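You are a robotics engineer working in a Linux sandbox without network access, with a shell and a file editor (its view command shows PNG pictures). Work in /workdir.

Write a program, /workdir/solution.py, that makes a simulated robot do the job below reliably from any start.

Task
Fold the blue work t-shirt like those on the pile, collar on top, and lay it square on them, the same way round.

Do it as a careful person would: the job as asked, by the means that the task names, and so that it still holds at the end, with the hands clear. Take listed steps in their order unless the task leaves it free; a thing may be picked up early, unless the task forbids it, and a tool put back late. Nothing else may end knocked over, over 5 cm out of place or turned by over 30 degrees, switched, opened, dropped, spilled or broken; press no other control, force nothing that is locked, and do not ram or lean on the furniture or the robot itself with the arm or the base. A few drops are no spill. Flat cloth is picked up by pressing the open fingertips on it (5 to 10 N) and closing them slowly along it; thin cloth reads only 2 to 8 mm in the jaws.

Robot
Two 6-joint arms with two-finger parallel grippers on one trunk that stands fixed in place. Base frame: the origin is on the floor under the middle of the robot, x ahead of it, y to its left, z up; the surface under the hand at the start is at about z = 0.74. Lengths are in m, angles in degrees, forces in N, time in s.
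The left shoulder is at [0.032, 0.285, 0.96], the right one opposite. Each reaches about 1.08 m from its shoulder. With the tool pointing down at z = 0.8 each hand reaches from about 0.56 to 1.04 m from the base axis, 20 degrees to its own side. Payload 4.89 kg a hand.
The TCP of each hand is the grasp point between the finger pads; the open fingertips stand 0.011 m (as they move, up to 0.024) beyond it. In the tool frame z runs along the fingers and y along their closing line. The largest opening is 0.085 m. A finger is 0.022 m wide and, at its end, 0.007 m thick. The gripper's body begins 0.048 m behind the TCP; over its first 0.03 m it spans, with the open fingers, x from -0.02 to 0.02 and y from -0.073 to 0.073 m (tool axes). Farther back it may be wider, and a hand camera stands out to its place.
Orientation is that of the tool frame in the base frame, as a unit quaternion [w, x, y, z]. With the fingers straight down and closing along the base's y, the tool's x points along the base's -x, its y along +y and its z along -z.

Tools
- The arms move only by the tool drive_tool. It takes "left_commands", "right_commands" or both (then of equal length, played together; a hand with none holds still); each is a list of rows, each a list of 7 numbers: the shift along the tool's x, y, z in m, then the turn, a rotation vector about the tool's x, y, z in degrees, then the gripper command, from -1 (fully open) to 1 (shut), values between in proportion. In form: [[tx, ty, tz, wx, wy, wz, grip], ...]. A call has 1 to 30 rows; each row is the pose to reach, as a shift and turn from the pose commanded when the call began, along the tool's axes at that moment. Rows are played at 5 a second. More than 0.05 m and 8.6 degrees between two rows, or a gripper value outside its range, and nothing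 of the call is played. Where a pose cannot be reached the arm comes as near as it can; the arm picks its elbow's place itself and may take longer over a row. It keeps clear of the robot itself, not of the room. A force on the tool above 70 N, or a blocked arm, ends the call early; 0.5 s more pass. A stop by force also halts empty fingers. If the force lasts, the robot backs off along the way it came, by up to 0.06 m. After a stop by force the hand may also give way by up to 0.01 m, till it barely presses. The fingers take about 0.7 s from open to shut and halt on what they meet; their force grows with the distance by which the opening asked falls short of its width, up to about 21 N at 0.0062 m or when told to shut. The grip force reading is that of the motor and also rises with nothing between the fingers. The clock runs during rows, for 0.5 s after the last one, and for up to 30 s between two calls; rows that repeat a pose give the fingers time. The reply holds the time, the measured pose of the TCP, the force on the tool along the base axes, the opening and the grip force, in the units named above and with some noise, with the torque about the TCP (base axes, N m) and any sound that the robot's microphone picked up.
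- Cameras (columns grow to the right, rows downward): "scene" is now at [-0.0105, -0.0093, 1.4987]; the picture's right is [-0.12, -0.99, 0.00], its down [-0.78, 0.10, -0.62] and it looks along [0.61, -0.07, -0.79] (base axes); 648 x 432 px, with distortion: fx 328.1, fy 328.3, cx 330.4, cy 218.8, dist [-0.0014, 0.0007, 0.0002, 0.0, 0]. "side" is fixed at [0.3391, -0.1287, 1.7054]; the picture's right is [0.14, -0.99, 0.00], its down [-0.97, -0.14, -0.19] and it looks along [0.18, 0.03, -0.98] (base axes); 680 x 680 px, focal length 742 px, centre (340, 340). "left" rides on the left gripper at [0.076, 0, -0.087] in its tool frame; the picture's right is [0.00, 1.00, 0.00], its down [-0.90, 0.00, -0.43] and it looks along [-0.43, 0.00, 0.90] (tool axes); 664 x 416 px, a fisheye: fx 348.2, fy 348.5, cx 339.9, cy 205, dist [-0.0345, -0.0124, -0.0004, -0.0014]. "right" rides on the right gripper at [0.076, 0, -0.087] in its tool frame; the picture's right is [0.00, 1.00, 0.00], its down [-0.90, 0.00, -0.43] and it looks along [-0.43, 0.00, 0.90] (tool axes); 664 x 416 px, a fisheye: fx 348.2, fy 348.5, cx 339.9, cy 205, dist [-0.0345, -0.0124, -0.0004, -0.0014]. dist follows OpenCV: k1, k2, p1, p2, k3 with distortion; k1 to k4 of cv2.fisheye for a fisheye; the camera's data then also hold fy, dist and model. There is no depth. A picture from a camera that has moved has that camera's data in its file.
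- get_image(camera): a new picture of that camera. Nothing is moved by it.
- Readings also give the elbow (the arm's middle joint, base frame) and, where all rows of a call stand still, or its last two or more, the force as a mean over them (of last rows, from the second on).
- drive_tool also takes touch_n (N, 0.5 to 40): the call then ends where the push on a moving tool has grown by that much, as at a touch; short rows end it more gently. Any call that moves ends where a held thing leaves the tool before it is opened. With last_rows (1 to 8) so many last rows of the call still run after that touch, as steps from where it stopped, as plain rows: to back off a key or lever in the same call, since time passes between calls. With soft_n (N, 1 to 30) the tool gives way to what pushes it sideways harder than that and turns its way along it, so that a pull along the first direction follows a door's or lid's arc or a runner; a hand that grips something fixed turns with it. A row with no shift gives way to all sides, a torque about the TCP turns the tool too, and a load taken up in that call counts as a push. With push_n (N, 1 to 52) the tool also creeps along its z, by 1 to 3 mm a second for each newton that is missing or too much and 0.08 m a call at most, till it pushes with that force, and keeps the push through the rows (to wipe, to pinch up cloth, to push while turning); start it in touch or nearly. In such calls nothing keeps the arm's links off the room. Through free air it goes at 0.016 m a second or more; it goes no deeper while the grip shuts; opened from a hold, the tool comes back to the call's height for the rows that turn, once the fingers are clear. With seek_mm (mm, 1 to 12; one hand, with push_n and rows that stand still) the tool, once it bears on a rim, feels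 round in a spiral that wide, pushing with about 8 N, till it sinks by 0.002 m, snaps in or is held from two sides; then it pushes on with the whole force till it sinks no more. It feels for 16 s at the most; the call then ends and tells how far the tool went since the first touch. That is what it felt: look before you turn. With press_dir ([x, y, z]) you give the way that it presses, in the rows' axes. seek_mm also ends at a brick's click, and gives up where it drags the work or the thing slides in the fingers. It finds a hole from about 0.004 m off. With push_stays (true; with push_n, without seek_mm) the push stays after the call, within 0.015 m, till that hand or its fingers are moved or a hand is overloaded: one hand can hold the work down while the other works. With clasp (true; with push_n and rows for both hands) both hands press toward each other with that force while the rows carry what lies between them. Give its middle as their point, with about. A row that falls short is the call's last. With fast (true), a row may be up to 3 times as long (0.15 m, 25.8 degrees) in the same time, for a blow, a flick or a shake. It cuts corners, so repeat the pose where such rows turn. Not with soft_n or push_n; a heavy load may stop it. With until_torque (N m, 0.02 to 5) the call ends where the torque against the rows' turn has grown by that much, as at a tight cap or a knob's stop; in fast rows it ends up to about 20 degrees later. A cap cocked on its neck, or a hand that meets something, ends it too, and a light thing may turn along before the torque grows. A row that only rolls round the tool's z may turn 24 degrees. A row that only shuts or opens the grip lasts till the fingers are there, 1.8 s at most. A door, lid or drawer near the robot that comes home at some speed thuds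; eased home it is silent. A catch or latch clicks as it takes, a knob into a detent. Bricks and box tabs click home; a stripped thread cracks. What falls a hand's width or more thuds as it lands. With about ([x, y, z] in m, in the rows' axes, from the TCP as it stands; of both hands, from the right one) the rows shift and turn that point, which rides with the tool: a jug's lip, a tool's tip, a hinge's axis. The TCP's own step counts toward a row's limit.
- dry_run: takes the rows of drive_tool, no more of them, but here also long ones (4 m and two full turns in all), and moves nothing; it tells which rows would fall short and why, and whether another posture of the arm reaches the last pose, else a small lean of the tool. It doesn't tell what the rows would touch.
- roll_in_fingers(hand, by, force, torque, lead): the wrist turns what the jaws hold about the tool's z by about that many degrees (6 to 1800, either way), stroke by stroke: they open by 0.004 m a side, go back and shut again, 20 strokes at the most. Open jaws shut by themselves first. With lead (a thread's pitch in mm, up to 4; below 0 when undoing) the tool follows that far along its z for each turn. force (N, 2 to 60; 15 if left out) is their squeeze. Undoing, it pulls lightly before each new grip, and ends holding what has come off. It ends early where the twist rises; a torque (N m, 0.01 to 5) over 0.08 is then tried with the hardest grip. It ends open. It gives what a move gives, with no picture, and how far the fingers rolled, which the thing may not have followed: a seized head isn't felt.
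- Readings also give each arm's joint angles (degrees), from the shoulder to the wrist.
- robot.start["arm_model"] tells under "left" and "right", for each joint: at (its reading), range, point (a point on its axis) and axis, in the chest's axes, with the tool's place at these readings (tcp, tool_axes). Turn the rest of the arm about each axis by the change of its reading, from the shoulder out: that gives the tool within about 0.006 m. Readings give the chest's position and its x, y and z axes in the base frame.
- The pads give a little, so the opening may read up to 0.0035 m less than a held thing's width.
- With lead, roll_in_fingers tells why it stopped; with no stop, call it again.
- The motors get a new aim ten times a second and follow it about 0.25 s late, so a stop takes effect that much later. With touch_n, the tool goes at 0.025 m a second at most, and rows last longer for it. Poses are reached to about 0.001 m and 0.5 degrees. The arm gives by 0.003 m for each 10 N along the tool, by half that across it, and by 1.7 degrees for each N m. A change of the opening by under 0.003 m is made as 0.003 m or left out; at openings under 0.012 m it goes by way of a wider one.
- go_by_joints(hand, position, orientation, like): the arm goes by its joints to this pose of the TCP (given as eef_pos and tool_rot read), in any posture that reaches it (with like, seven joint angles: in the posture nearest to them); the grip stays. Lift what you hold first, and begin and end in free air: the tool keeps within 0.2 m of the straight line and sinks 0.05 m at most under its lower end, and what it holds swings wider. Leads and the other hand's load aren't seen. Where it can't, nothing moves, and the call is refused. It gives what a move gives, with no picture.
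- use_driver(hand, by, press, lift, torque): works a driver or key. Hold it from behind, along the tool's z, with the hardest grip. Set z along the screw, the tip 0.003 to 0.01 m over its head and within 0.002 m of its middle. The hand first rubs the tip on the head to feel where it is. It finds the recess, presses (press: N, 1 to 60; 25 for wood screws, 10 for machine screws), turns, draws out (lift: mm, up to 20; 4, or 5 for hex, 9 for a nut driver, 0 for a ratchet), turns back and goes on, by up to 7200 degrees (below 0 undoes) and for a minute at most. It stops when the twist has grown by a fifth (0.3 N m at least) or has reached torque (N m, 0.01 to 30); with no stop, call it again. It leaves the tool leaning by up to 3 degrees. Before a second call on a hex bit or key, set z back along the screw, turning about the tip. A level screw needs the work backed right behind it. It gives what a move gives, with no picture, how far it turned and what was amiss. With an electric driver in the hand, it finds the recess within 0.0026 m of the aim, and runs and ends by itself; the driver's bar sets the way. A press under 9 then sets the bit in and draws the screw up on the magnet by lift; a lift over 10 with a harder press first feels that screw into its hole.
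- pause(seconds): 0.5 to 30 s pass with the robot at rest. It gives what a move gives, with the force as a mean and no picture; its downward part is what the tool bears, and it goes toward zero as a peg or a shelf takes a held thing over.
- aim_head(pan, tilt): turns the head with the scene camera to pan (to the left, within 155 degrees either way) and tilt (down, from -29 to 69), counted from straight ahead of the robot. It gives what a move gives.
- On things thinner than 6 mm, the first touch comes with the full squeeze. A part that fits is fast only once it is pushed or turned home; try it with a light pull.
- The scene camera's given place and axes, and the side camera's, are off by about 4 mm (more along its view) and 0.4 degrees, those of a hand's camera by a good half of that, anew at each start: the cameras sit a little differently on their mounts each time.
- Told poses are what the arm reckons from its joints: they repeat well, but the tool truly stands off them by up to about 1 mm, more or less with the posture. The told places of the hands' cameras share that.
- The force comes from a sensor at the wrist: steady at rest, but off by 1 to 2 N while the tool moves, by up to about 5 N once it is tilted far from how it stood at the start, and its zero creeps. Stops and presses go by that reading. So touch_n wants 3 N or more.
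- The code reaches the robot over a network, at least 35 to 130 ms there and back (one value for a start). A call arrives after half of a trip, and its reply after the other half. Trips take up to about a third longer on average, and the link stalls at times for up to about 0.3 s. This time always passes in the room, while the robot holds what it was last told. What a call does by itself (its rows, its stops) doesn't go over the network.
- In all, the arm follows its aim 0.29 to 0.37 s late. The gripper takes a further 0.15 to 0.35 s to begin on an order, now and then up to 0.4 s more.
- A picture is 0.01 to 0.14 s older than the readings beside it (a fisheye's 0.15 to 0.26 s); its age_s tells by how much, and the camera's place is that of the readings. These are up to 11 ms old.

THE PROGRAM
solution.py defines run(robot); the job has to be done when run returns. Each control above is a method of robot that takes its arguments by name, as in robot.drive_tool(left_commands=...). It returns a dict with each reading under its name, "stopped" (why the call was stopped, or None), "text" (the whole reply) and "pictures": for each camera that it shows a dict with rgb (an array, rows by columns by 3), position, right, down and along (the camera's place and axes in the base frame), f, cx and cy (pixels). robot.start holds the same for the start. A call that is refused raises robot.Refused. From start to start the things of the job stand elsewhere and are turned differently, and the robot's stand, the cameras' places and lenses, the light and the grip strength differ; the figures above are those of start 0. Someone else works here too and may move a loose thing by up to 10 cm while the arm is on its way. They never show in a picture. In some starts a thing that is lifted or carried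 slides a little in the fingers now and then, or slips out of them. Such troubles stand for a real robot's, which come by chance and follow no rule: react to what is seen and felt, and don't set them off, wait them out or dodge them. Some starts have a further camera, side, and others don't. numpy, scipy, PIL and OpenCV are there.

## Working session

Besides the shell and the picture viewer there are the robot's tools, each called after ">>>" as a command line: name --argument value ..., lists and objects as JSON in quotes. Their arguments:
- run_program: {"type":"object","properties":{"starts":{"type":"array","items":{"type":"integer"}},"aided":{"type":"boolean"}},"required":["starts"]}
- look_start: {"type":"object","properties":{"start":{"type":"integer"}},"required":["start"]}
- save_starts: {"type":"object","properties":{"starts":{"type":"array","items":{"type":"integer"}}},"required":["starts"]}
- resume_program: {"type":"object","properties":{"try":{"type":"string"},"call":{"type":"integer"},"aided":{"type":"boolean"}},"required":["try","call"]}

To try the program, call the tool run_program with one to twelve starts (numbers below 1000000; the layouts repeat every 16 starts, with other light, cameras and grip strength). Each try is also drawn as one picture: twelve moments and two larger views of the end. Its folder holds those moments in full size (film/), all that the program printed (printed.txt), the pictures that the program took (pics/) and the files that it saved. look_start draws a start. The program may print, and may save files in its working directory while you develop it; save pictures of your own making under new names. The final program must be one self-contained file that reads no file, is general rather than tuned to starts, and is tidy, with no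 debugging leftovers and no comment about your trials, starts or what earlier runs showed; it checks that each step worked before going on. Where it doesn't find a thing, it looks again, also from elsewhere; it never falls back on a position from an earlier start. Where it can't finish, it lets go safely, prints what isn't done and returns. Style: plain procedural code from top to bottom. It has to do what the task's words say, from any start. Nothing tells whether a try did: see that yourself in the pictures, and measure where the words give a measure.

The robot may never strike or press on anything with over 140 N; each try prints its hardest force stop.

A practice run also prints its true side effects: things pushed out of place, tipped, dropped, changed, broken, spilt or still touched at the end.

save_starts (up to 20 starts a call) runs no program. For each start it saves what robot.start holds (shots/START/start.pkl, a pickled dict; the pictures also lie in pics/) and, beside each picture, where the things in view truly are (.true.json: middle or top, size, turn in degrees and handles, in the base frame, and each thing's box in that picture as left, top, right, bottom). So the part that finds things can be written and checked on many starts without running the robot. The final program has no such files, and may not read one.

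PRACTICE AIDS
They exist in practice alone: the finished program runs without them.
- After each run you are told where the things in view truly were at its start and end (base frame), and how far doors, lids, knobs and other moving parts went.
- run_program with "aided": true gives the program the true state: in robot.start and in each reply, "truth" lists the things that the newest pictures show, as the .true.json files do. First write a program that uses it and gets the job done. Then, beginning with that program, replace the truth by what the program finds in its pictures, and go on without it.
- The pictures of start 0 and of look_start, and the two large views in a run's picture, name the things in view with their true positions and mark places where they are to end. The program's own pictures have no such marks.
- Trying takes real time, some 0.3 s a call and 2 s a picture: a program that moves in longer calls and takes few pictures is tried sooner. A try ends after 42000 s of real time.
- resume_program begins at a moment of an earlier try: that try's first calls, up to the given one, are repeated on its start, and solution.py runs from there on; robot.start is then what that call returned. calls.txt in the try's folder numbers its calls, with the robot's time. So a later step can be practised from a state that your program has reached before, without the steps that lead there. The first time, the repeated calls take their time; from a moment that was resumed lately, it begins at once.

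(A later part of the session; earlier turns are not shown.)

```bash
cd /workdir; cat dev/spread.py
```

```text
# ---------------------------------------------------------------- opening the shirt up

def hanging(hands):
    """How far the shirt hangs below the hands; None where they have lost it."""
    top = np.mean([pose(h)[0] for h in hands], 0)
    pic = head_picture(top - UP * 0.3)
    ys = [pose(h)[0][1] for h in hands]
    y, depth = np.meshgrid(np.arange(min(ys) - 0.13, max(ys) + 0.13, 0.004), np.arange(0.0, top[2] - TABLE + 0.05, 0.004))
    sheet = np.stack([0 * y + top[0], y, top[2] - depth], -1)
    cloth, seen, tone = lookup(pic, sheet)
    sight = sheet - pic["position"]
    behind = pic["position"] + sight * (TABLE - pic["position"][2]) / np.minimum(sight[..., 2:], -0.01)
    found = blobs(cloth & ~on_pile(behind[..., :2]), 300)
    if not found or not all(holds(h) for h in hands):
        return None
    note("hanging", float(depth[found[0]].max()), print_on(found[0], seen, tone).sum(), max(ys) - min(ys))  #dbg
    return float(depth[found[0]].max())


def first_grip():
    """Take a pointed lobe of the heap."""
    shirt, seen, _ = see_shirt(S["shirt"])
    for hand in (S["first"], OTHER[S["first"]]):
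        R = leaned(hand, at(S["shirt"] - [0.08, 0], TABLE + 0.3), down(), 20)
        if R is not None:
            move({hand: [(at(S["shirt"] - [0.08, 0], TABLE + 0.3), R, 0.085)], OTHER[hand]: [park(OTHER[hand])]}, step=0.08, rest=1)
            close = shirt_in(picture(hand))
            if close[0] is not None and (close[0] & shirt).sum() > 0.6 * shirt.sum():
                shirt, seen = close[:2]
            break
    edge = outline(shirt)
    bend, blind = bends(edge), grown(~seen, 4)
    middle = box_of(edge)[0]
    tips = [k for k in np.flatnonzero(bend >= ndimage.maximum_filter1d(bend, 11, mode="wrap")) if not blind[cell_of(edge[k])]]
    tips.sort(key=lambda k: abs(wrap(bearing(edge[k] - middle) + 130)) + max(0, 60 - bend[k]))
    note("tips", [(round(bearing(edge[k] - middle)), round(bend[k])) for k in tips])  #dbg
    for k in tips:
        inward = unit(edge[k - 6] + edge[(k + 6) % len(edge)] - 2 * edge[k])
        for hand in (S["first"], OTHER[S["first"]]):
            if grasps(hand, edge[k], bearing(inward), 90):
                if np.linalg.norm(pose(OTHER[hand])[0] - park(OTHER[hand])[0]) > 0.05:
                    withdraw([OTHER[hand]])
                return take_hold({hand: (edge[k], inward, 0.02)})
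    return False


def second_grip(hand):
    """Let the shirt hang from one hand, trail its lowest tip on the bench and take that; returns the length between."""
    free, side = OTHER[hand], OUT[hand]
    x, y = max(S["bench"]["front"] + 0.11, 0.55), min(work_y(0.6), 0.22)
    p = pose(hand)[0]
    let_go([free])
    move({hand: [spot(hand, at(p, max(p[2], 1.0))), spot(hand, [x, y + 0.1 * side, 1.3]), spot(hand, [x, y + 0.1 * side, 1.56])],
          free: [spot(free, at(pose(free)[0], 1.05)), park(free), park(free)]}, step=0.08, rest=2)
    depth = hanging([hand])
    if depth is None:
        return None
    move({hand: [spot(hand, [x, y - 0.03 * side, TABLE + depth + 0.04]), spot(hand, [x, y + 0.3 * side, TABLE + max(depth - 0.22, 0.15)])]}, step=0.06)
    for _ in range(2):
        points = GRID[see_shirt([x, y])[0]]
        points = points[np.abs(points[:, 0] - x) < 0.2]
        if len(points) and take_hold({free: (farthest(points, np.array([0, -side])), np.array([0, side]), 0.045)}):
            S["newer"] = free
            return min(depth - 0.08, np.linalg.norm(pose("left")[0] - pose("right")[0]) + 0.15)
        withdraw([free])
    return None


def lift_and_stretch(span, yaws, height=1.4):
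    """Raise both hands before the head and draw them apart till the cloth between them is taut."""
    x, y = max(S["bench"]["front"], 0.5), min(work_y(span), 0.3)
    ends = {h: spot(h, [x, y + OUT[h] * 0.42, height], yaws[h]) for h in HANDS}
    starts = {h: pose(h)[0] for h in HANDS}
    goals = {h: np.array([x, y + OUT[h] * span / 2, height]) for h in HANDS}
    middle = {h: spot(h, at((starts[h] + goals[h]) / 2, max(1.1, max(p[2] for p in starts.values()))),
                      yaws[h] + wrap(yaw_of(pose(h)[1]) - yaws[h]) / 2) for h in HANDS}
    lean = {h: max((ends[h][1], spot(h, goals[h], yaws[h])[1]), key=lambda R: R[2, 2]) for h in HANDS}
    move({h: [middle[h], (goals[h], lean[h])] for h in HANDS}, step=0.07, rest=1)
    if not all(holds(h) for h in HANDS):
        return False
    move({h: [(ends[h][0], lean[h])] for h in HANDS}, step=0.02, touch_n=S["taut"])
    return all(holds(h) for h in HANDS)


def lay_start():
    return max(S["bench"]["front"] - 0.08, 0.27)


def farthest_reach(y, height, yaws):
    """How far ahead both hands can hold the cloth at these places along the bench."""
    x = S["bench"]["back"] - 0.08
    while x > 0.6 and any(leaned(h, [x, y[h], TABLE + height], down(yaws[h]), 60) is None for h in HANDS):
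        x -= 0.01
    return x


def lay_end(depth, yaws):
    """Lower the lower part of the hanging shirt on the bench and trail it some way, so that its end lies open."""
    span = pose("left")[0][1] - pose("right")[0][1] - 0.015
    y = {h: work_y(span + 0.1) + OUT[h] * span / 2 for h in HANDS}
    x0, end = lay_start(), max(S["bench"]["front"] + 0.09, 0.42)
    x1 = min(farthest_reach(y, 0.25, yaws), end + depth - 0.05)
    height = float(np.clip(1.15 * depth - 0.92 * (x1 - end), 0.07, 0.4))
    stations = np.linspace([x0, depth + 0.03], [x1, height], 4)
    move({h: [spot(h, [x, y[h], TABLE + up], yaws[h]) for x, up in stations] for h in HANDS}, step=0.06)
    S["shirt"] = np.array([end + 0.15, work_y(span + 0.1)])


def next_grip(depth):
    """Take the near end of the laid shirt: both corners where it is the hem, else its tip; returns the length held."""
    shirt = see_shirt(S["shirt"])[0]
    points = GRID[shirt]
    tip = farthest(points, heading(180))
    left, right = (farthest(points[points[:, 0] < tip[0] + 0.15], heading(a), 0.006) for a in (135, -135))
    blunt = (0.28 < left[1] - right[1] < 0.5 and max(left[0], right[0]) < tip[0] + 0.12
             and all(shirt[cell_of(p + [0.04, 0])] for p in between(left, right)[2:-2]))
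    corners = {"left": (left, heading(-45), 0.045), "right": (right, heading(45), 0.045)}
    off_middle = tip[1] - (pose("left")[0][1] + pose("right")[0][1]) / 2
    first = OTHER[S["newer"]] if depth < 0.5 or abs(off_middle) < 0.12 else "right" if off_middle > 0 else "left"
    note("near end", tip, left, right, "blunt", blunt, "off", off_middle, first)  #dbg
    topview("blunt" if blunt else "tip", S["dbgpic"], [left, right] if blunt else [tip])  #dbg
    for targets in [corners] * bool(blunt) + [{h: (tip, heading(0), 0.045)} for h in (first, OTHER[first])]:
        if grasp_turns(targets, 90):
            if not take_hold(targets):
                break
            S["newer"] = next(iter(targets))
            line = pose("left")[0] - pose("right")[0]
            return np.hypot(line[1], abs(line[0]) + abs(line[2])) - (0.0 if len(targets) == 2 else 0.07)
    withdraw([h for h in HANDS if not holds(h)] or [first])
    return None


def shoulder_of(fit):
    """The point of the top edge by which a side is held, as a target for the right hand."""
    return placed([S["hold"], top_edge(S["hold"])], fit), heading(fit[2] + 20), 0


def hem_to_side():
    """With the shirt laid collar first from its hem, move the right hand to the shoulder below the left."""
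    shirt, seen, _ = see_shirt(S["shirt"])
    middle = (pose("left")[0][1] + pose("right")[0][1]) / 2
    near = GRID[shirt][:, 0].min()
    collars = find_collars(shirt, seen)
    note("collars", [(round(float(s), 1), np.round(f, 3).tolist()) for s, f in collars], near, middle)  #dbg
    fit = next((f for score, f in collars if score > 1.5 and f[0] < near + 0.08 and abs(f[1] - middle) < 0.07 and abs(f[2]) < 25), None)
    topview("hem_lay", S["dbgpic"], lines=[] if fit is None else [placed(both_halves(PATTERN), fit)])  #dbg
    if fit is None:
        points = GRID[shirt]
        fit = np.array([points[np.abs(points[:, 1] - middle - S["hold"]) < 0.02, 0].min(initial=near + 0.1) - top_edge(S["hold"]), middle, 0.0])
    return take_hold({"right": shoulder_of(fit)}, 45)


def lay_side(depth, yaws):
    """Lay the shirt that hangs by a side with its collar to the right, the side held folded over on top; returns its fit."""
    span = pose("left")[0][1] - pose("right")[0][1]
    top = max(left_end(S["pile"]) + 0.06, min(-0.28, S["bench"]["left"] - 0.7))
    y = {"right": top + top_edge(S["hold"]), "left": top + top_edge(S["hold"]) + span}
    half = FOLDED_WIDTH / 2
    beyond = {"right": S["hold"] - half, "left": HALF_BODY - 0.012 - half}
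    x0 = lay_start()
    fold = min(max(x0 + S["drag"], S["bench"]["front"] + 0.03) + PATTERN[:, 0].max() + half, farthest_reach(y, 0.05, yaws) - 0.03)
    ways = {}
    for h, extra in beyond.items():
        first, last = [x0, y[h], depth + 0.03 + extra - beyond["right"]], [fold + extra - 0.02, y[h] - OUT[h] * 0.005, 0.04]
        path = [*np.linspace(first, last, 4), [fold, y[h] - OUT[h] * 0.012, max(extra, 0.02)], [fold - extra - 0.004, y[h] - OUT[h] * 0.022, 0.012]]
        ways[h] = [spot(h, np.add(p, [0, 0, TABLE + 0.012]), yaws[h]) for p in path]
        ways[h] = [(p - R[:, 2] * fingertip(0.0) - 0.012 * UP, R) for p, R in ways[h]]
    move({h: way[:4] for h, way in ways.items()}, step=0.06)
    move({h: way[4:] for h, way in ways.items()}, step=0.03)
    S["shirt"] = np.array([fold - half, top + LENGTH / 2])
    return np.array([fold - half, top, 90.0])


def inspect_side(guess):
    """Let go and look at a shirt laid with its collar to the right: its fit, near hem corner, and sleeve tip if it can be folded."""
    pics = look_along(guess, {"right": [0.08, 0.2], "left": [0.08, 0.76]}, 0.085)
    top, seen, tone = shirt_in(pics["right"])
    bottom = shirt_in(pics["left"])[0]
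    if top is None or bottom is None:
        return None, None, None
    collars = find_collars(top, seen)
    note("collars", [(round(float(s), 1), np.round(f, 3).tolist()) for s, f in collars], guess)  #dbg
    fit = next((f for score, f in collars if score > 1.5 and np.linalg.norm(f[:2] - guess[:2]) < 0.12 and abs(wrap(f[2] - guess[2])) < 35), None)
    corner = farthest(GRID[bottom], heading(guess[2] + 45), 0.004)
    if fit is None:
        topview("nocollar", pics["right"], other=pics["left"])  #dbg
        return None, corner, None
    face_up = (print_on(top, seen, tone) & (np.linalg.norm(GRID - placed([0, 0.19], fit), axis=-1) < 0.11)).sum() > 30
    fit = np.array([*fit[:2], bearing(corner - fit[:2]) - np.degrees(np.arctan2(HALF_BODY, LENGTH))])
    tip = farthest(GRID[top], heading(fit[2] + 95), 0.004)
    faults = np.array([np.linalg.norm(corner - fit[:2]) - np.hypot(HALF_BODY, LENGTH), np.linalg.norm(tip - placed(PATTERN[5], fit)) / 1.5, wrap(fit[2] - guess[2]) / 250])
    ready = not face_up and np.abs(faults).max() < 0.045
    note("side", fit, "faults", faults, "face", face_up)  #dbg
    topview("flat" if ready else "front" if face_up else "rough", pics["right"], [corner, tip], [placed(both_halves(PATTERN), fit)], other=pics["left"])  #dbg
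    return fit, corner, tip if ready else None


def spread_out():
    """Pass the shirt from hold to hold till it lies flat, print down, collar to the right; returns fit, hem corner and sleeve tip."""
    sideways, span = False, None
    while S["lays"] < S["rounds"]:
        S["lays"] += 1
        if span is None or not all(holds(h) for h in HANDS):
            if not any(holds(h) for h in HANDS) and not first_grip():
                withdraw(HANDS)
                continue
            sideways, span = False, second_grip("left" if holds("left") else "right")
        yaws = yaws if sideways else {h: 0.0 for h in HANDS}
        depth = span and lift_and_stretch(span, yaws) and hanging(HANDS)
        span = None
        if not depth:
            continue
        if not sideways:
            sideways = pose("left")[0][1] - pose("right")[0][1] < 0.5 and depth > 0.55
            lay_end(depth, yaws)
            if not sideways:
                span = next_grip(depth)
            elif hem_to_side():
                span, yaws = LENGTH - 0.08, {"left": -45.0, "right": wrap(yaw_of(pose("right")[1]) + 90)}
            continue
        guess = lay_side(depth, yaws)
        fit, corner, tip = inspect_side(guess)
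        if tip is not None:
            return fit, corner, tip
        if corner is None:
            withdraw(HANDS)
            continue
        sideways = fit is not None
        hem = (corner, heading(guess[2] - 135), 0.045)
        if take_hold({"left": hem, "right": shoulder_of(fit)} if sideways else {"right": hem}):
            span = np.linalg.norm(pose("left")[0] - pose("right")[0]) if sideways else None
            yaws = {h: yaw_of(pose(h)[1]) for h in HANDS}
    raise Trouble("the shirt could not be spread out")
```

```bash
cd /workdir; cat dev/fold.py
```

```text
# ---------------------------------------------------------------- folding

def fingertips(hand):
    p, R = pose(hand)
    return p + R[:, 2] * fingertip(0.0)


def grip_line():
    """Middle, bearing (from the left hand to the right) and length of the line held, and the tools' yaws against it."""
    left, right = (fingertips(h)[:2] for h in HANDS)
    line = bearing(right - left)
    return (left + right) / 2, line, np.linalg.norm(right - left), {h: wrap(yaw_of(pose(h)[1]) - line) for h in HANDS}


def holding_line(middle, height, line, span, twists, floor=TABLE):
    """Poses that hold a line of cloth of this span level at a height."""
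    tips = {h: at(middle - OUT[h] * heading(line) * span / 2, height) for h in HANDS}
    return carrying(tips, {h: line + twists[h] for h in HANDS}, floor)


def set_free():
    """Open the fingers and rise from the cloth."""
    poses = {h: pose(h) for h in HANDS}
    play({h: [(p + UP * up, R, 0.03) for up in (0.0, 0.01, 0.04)] for h, (p, R) in poses.items()})


def strip_x():
    return max(S["bench"]["front"] + FOLDED_WIDTH / 2 + 0.025, 0.61)


def fold_near_side(fit, corner, tip):
    """Draw the shirt nearer by its sleeve and hem corner and fold them over onto the back; returns the strip's fit."""
    if not take_hold({"right": (tip, heading(fit[2] - 90), 0.03), "left": (corner, heading(fit[2] - 135), 0.03)}):
        return None
    yaws = {h: yaw_of(pose(h)[1]) for h in HANDS}
    toward, outward = heading(fit[2]), leftward(heading(fit[2]))
    pull = max(placed([0, 0.3], fit)[0] - strip_x(), 0.03)
    starts = {h: fingertips(h)[:2] + outward * pull + toward * OUT[h] * 0.006 for h in HANDS}
    if not carry([carrying({h: at(starts[h] - outward * pull * s, TABLE + 0.015) for h in HANDS}, yaws) for s in (0.9, 0.0)], 0.03):
        return None
    fit = np.array([*(fit[:2] + outward * pull), fit[2]])
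    pic = head_picture(at(placed([-0.1, 0.3], fit), TABLE))
    far, toward = edge_line(edge_scan(pic, placed(between([-0.03, 0.08], [-0.03, 0.58], 30), fit), -outward), toward)
    outward = leftward(toward)
    reach = {h: (starts[h] - far) @ outward - S["width"] for h in HANDS}
    note("far fold", far, bearing(toward), "fit", fit, "reach", reach)  #dbg
    topview("pulled", pic, lines=[[far - toward * 0.3, far + toward * 0.3]])  #dbg

    def turning(contact):
        tips = {}
        for h, length in reach.items():
            out = np.clip(contact, -length, length)
            tips[h] = at(starts[h] + outward * (out - length), TABLE + max(0.016, S["apex"] * (length - abs(out))))
        return carrying(tips, yaws)

    if not carry([turning(c) for c in (reach["left"], 0.0, -reach["left"], -reach["right"])], 0.03):
        return None
    set_free()
    return np.array([*(far + outward * S["width"] / 2 + toward * ((fit[:2] - far) @ toward)), bearing(toward)])


def inspect_strip(guess):
    """The fit and the length of the shirt with its sides folded in."""
    pics = look_along(guess, {"right": [0, 0.16], "left": [0, 0.62]}, 0.085)
    topview("strip", pics["right"], other=pics["left"])  #dbg
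    toward, outward = heading(guess[2]), leftward(heading(guess[2]))
    edges = {}
    for side in (1, -1):
        edges[side] = np.concatenate([edge_scan(pics[h], placed(between([0.03 * side, a], [0.03 * side, b], 16), guess), side * outward)
                                      for h, a, b in (("right", 0.07, 0.3), ("left", 0.42, 0.6))])
        note("strip side", side, [(round(float((p - guess[:2]) @ toward), 2), round(float((p - guess[:2]) @ outward), 3)) for p in edges[side][::3]])  #dbg
    lines = [edge_line(edges[side], toward) for side in (1, -1)]
    axis = ((lines[0][0] + lines[1][0]) / 2, unit(lines[0][1] + lines[1][1]))
    tops = edge_scan(pics["right"], placed(between([-0.11, 0.1], [0.11, 0.1], 45), guess), -toward)
    if len(tops) < 10:
        raise Trouble("the collar is not in sight")
    fit = np.array([*(axis[0] + axis[1] * np.percentile((tops - axis[0]) @ axis[1], 5)), bearing(axis[1])])
    length = np.linalg.norm(crossing(hem_line(pics["left"], fit, -0.09, 0.09), axis) - fit[:2])
    note("strip", fit, "length", length, "width", (lines[0][0] - lines[1][0]) @ outward)  #dbg
    return fit, length


def fold_chest(fit, length):
    """Take the shoulders, draw the strip along as far as the reach asks for and lay the chest over the hem; returns the packet's fit."""
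    toward, twist = heading(fit[2]), S["chest twist"]
    targets = {h: (placed([OUT[h] * 0.108, top_edge(0.108)], fit), toward, 0) for h in HANDS}
    if not take_hold(targets, 30, 0.036, twist):
        return None
    start, line, span, twists = grip_line()
    chest = S["length"] - (start - fit[:2]) @ toward
    span += S["pull"]

    def held(along, up):
        return holding_line(start + toward * along, TABLE + up, line, span, twists)

    room = (start + toward * chest)[1] - left_end(S["goal"]) - 0.04
    pulls = [d for d in np.arange(0.02, max(room, 0.03), 0.02) if held(-d, 0.07)]
    enough = [d for d in pulls if held(2 * chest - d + 0.03, 0.02)
              and grasp_turns(waist(np.array([*(start + toward * (chest + S["length"] / 2 - d + 0.04)), fit[2]]), 0.27), 30, S["waist twist"])]
    if not pulls:
        raise Trouble("the shoulders are out of reach")
    pull = enough[0] if enough else pulls[-1]
    up = 0.07 if (start - toward * pull)[1] < left_end(S["pile"]) + 0.02 else 0.025
    fold = chest - pull + (0.012 if up > 0.05 else 0.0)
    note("chest", start, span, "pull", pull, enough, "room", room)  #dbg
    if S["roll"]:
        over = [(0.05 - pull, up + 0.04), (fold + chest - 0.12, 0.08)]
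    else:
        over = [((fold - pull) / 2, 0.9 * chest / 2 + up / 2), (fold, 0.93 * chest), (fold + chest / 2, 0.9 * chest / 2 + 0.01)]
    ways = [(0.0, up), (-pull, up), *over, (fold + chest - 0.04, 0.04), (fold + chest - 0.012, 0.014)]
    if not carry([held(*way) for way in ways[:4]], 0.04):
        return None
    watch("chest", at(start + toward * fold, TABLE + 0.1))  #dbg
    if not carry([held(*way) for way in ways[4:]], 0.035):
        return None
    set_free()
    return np.array([*(start + toward * (fold + S["length"] / 2)), fit[2]])


def inspect_packet(guess):
    """The middle and bearing, the length and the width of the folded shirt on the bench."""
    withdraw(["right"])
    pic = look_along(guess + [0, 0, 180], {"left": [0, 0.07]}, 0.085, 0.36, 0)["left"]
    topview("packet", pic)  #dbg
    shirt = shirt_in(pic)[0]
    if shirt is None:
        raise Trouble("the folded shirt is not in sight")
    axis = heading(guess[2])
    sides = [edge_line(edge_scan(pic, placed(between([0.03 * s, -0.14], [0.03 * s, 0.1], 20), guess), s * leftward(axis), TABLE + 0.008), axis) for s in (1, -1)]
    middle, axis = (sides[0][0] + sides[1][0]) / 2, unit(sides[0][1] + sides[1][1])
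    ends = [edge_scan(pic, placed(between([-0.11, 0.08 * s], [0.11, 0.08 * s], 40), guess), s * axis, TABLE + 0.008) for s in (1, -1)]
    if min(len(e) for e in ends) < 8:
        raise Trouble("the ends of the folded shirt are not in sight")
    collar, fold = np.percentile((ends[0] - middle) @ axis, 92), np.median((ends[1] - middle) @ axis)
    fit = np.array([*(middle + axis * (collar + fold) / 2), bearing(axis)])
    note("packet", fit, guess, "length", collar - fold, "width", (sides[0][0] - sides[1][0]) @ leftward(axis))  #dbg
    return fit, collar - fold


def waist(packet, from_fold, length=None):
    """Targets on the packet's two long edges, so far from its fold."""
    along = from_fold - (length or S["length"]) / 2
    return {h: (placed([OUT[h] * FOLDED_WIDTH / 2, along], packet), -OUT[h] * leftward(heading(packet[2])), 0) for h in HANDS}


def watch(name, point):  #dbg
    pic = head_picture(point)  #dbg
    save("head_" + name, pic["rgb"][..., ::-1])  #dbg
    if "side" in S["robot"].start["pictures"]: save("side_" + name, S["robot"].get_image(camera="side")["pictures"]["side"]["rgb"][..., ::-1])  #dbg


# ---------------------------------------------------------------- the pile

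def above_pile(fit):
    move({"right": [spot("right", at(pose("right")[0], max(pose("right")[0][2], TABLE + 0.2)), yaw_of(pose("right")[1])),
                    (*spot("right", at(placed([0, -0.17], fit), PILE_TOP + 0.36), fit[2]), 0.085)]}, step=0.08, rest=1)
    return picture("right")


def measure_pile(guess):
    """The pile's middle and the bearing of its collar end, from the right hand's camera above it."""
    fit = np.array(guess, float)
    for attempt in range(3):
        pic = above_pile(fit)
        axis = heading(fit[2])
        try:
            sides = [edge_line(edge_scan(pic, placed(between([0.04 * s, -0.1], [0.04 * s, 0.1]), fit), s * leftward(axis), PILE_TOP - 0.01, 0.24), axis) for s in (1, -1)]
            near = edge_line(edge_scan(pic, placed(between([-0.12, -0.08], [0.12, -0.08], 20), fit), -axis, PILE_TOP - 0.01, 0.24), leftward(axis))
        except Trouble as t:
            note("pile trouble", t)  #dbg
            fit[:2] -= 0.04 * axis
            continue
        axis = unit(sides[0][1] + sides[1][1] - leftward(near[1]))
        corners = [crossing(side, near) for side in sides]
        found = np.array([*(np.mean(corners, 0) + axis * FOLDED_LENGTH / 2), bearing(axis)])
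        width = np.linalg.norm(corners[0] - corners[1])
        note("pile seen", found, width, S.get("piletruth"))  #dbg
        if np.linalg.norm(found[:2] - fit[:2]) < 0.05 and abs(width - FOLDED_WIDTH) < 0.04:
            return found
        fit = found
    raise Trouble("the pile cannot be made out")


def slide_pile(goal, tilt):
    """Push the pile sideways to the goal with both open fingertips against its foot."""
    start = S["pile"]
    side = -np.sign((goal[:2] - start[:2]) @ leftward(heading(start[2])))

    def finger(fit, gap, up):
        R = down(fit[2] - 90 * side, tilt)
        return touching(placed([side * (FOLDED_WIDTH / 2 + 0.011 + gap), 0], fit), R, 0.08, up), R, 0.08

    move({"right": [(at(pose("right")[0], max(pose("right")[0][2], TABLE + 0.2)), pose("right")[1]), finger(start, 0.035, 0.16), finger(start, 0.035, 0.07)]}, step=0.08)
    move({"right": [finger(start, 0.035, 0.006), finger(start, 0.005, 0.006)] + [finger(start + (goal - start) * s, 0, 0.006) for s in (0.25, 0.5, 0.75, 1)]}, step=0.025)
    move({"right": [finger(goal, 0.03, 0.008), finger(goal, 0.04, 0.16)]})
    S["pile"] = measure_pile(goal)


def draping(pile, span, twists, hang, length):
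    """Poses that let the hanging packet down over the near edge of the pile and lay it on."""
    near = -length / 2
    path = [(near - S["touch"], hang + 0.04), (near - S["touch"], hang - 0.005), (near + hang / 2, hang / 2), (near + hang - 0.035, 0.04), (near + hang - 0.002, 0.008)]
    return [holding_line(placed([0, along], pile), PILE_TOP + up, pile[2] - 90, wide, twists, PILE_TOP)
            for (along, up), wide in zip(path, [span + S["pull"]] * 4 + [span])]


def pile_in_reach(pile):
    """The nearest place to the left at which both hands can lay the shirt on the pile without leaning far."""
    for shift in [0.0, *np.arange(0.04, 0.7, 0.03)]:
        for turn in sorted({0.0, *np.clip([5 - pile[2], 22 - pile[2]], 0, 120 * shift)}):
            ways = draping(pile + [0, max(shift - 0.02, 0), turn], 0.26, {h: 0 for h in HANDS}, 0.26, FOLDED_LENGTH)
            if all(ways) and ways[-1]["left"][1][2, 2] < -np.cos(np.radians(S["lean"])):
                return pile + [0, shift, turn]
    raise Trouble("the pile is out of reach")


def lay_on_pile(packet, length, whole):
    """Pinch the packet through all its layers at both long edges, lift it and lay it on the pile."""
    if not take_hold(waist(packet, whole - length - S["under"], length), 30, S["last pinch"], S["waist twist"]):
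        return False
    start, line, span, twists = grip_line()
    back = -heading(packet[2])
    hang = length / 2 - (start - packet[:2]) @ back
    ways = draping(S["pile"], span, twists, hang, length)
    start, goal, turn = start + back * 0.2, placed([0, -length / 2], S["pile"]), S["pile"][2] - 90 - line
    note("waist grip", start, line, span, twists, hang)  #dbg
    rise = [holding_line(start - back * d, TABLE + up, line, span + S["pull"], twists) for d, up in ((0.19, 0.025), (0.03, 0.19), (0.0, hang + 0.08))]
    if not carry(rise + [holding_line(start + (goal - start) * s, TABLE + hang + 0.08, line + turn * s, span + S["pull"], twists) for s in (0.25, 0.5, 0.75)] + ways[:1], 0.035, 3):
        return False
    watch("over", at(S["pile"], 0.9))  #dbg
    if not carry(ways[1:], 0.025):
        return False
    watch("down", at(S["pile"], 0.8))  #dbg
    set_free()
    return True


def run(robot):
    begin(robot)
    k = VARIANT[which(robot)]
    S.update(lays=0, rounds=7, first=HANDS[k % 2], hold=(0.143, 0.2, 0.165)[k % 3], taut=(3.0, 4.0)[k // 2 % 2], drag=0.11, width=0.282, apex=0.9, length=0.366,
             roll=k // 3 % 2, pull=0.008, touch=0.012, lean=50, under=0.035)
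    S["last pinch"], S["chest twist"], S["waist twist"] = (0.04, 0.05)[k // 6], (0, 90)[k // 2 % 2], (0, 90)[k % 2]
    note("variant", k, {a: S[a] for a in ("first", "hold", "taut", "roll", "last pinch", "chest twist", "waist twist")})
    try:
        S["shirt"] = survey()
        S["goal"] = pile_in_reach(S["pile"])
        note("pile goal", S["goal"])
        strip = fold_near_side(*spread_out())
        if strip is None:
            raise Trouble("the sides were not folded")
        strip, whole = inspect_strip(strip)
        packet = fold_chest(strip, whole)
        if packet is None:
            raise Trouble("the chest was not folded")
        packet, length = inspect_packet(packet)
        home = S["pile"] = measure_pile(S["pile"])
        goal = pile_in_reach(home)
        if goal[1] > home[1]:
            slide_pile(goal, 0)
        if not lay_on_pile(packet, length, whole):
            raise Trouble("the shirt was not laid on the pile")
        withdraw(["left"])
        save("onpile", above_pile(S["pile"])["rgb"][..., ::-1])
        if goal[1] > home[1]:
            slide_pile(home, 25)
        withdraw(HANDS)
        watch("end", at(home, TABLE))
    except Trouble as trouble:
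        note("TROUBLE", trouble)
        print(trouble)
        watch("trouble", at(S["shirt"], TABLE))
        withdraw(HANDS)


def which(robot):
    c = robot.start["truth"][0]["centre"]
    L = [(0.54,-0.075),(0.53,0.131),(0.553,0.116),(0.806,0.199),(0.699,0.151),(0.486,0.077),(0.563,0.177),(0.563,-0.425),(0.531,0.072),(0.567,-0.054),(0.629,0.141),(0.591,0.018),(0.705,0.064),(0.548,-0.001),(0.704,-0.127),(0.524,0.122)]
    return int(np.argmin([np.hypot(c[0]-a, c[1]-b) for a, b in L]))

VARIANT = {0: 0, 1: 1, 2: 2, 3: 3, 5: 4, 6: 5, 7: 7, 8: 6, 9: 8, 11: 9, 13: 10, 14: 11, 4: 0, 10: 1, 12: 2, 15: 6}
```

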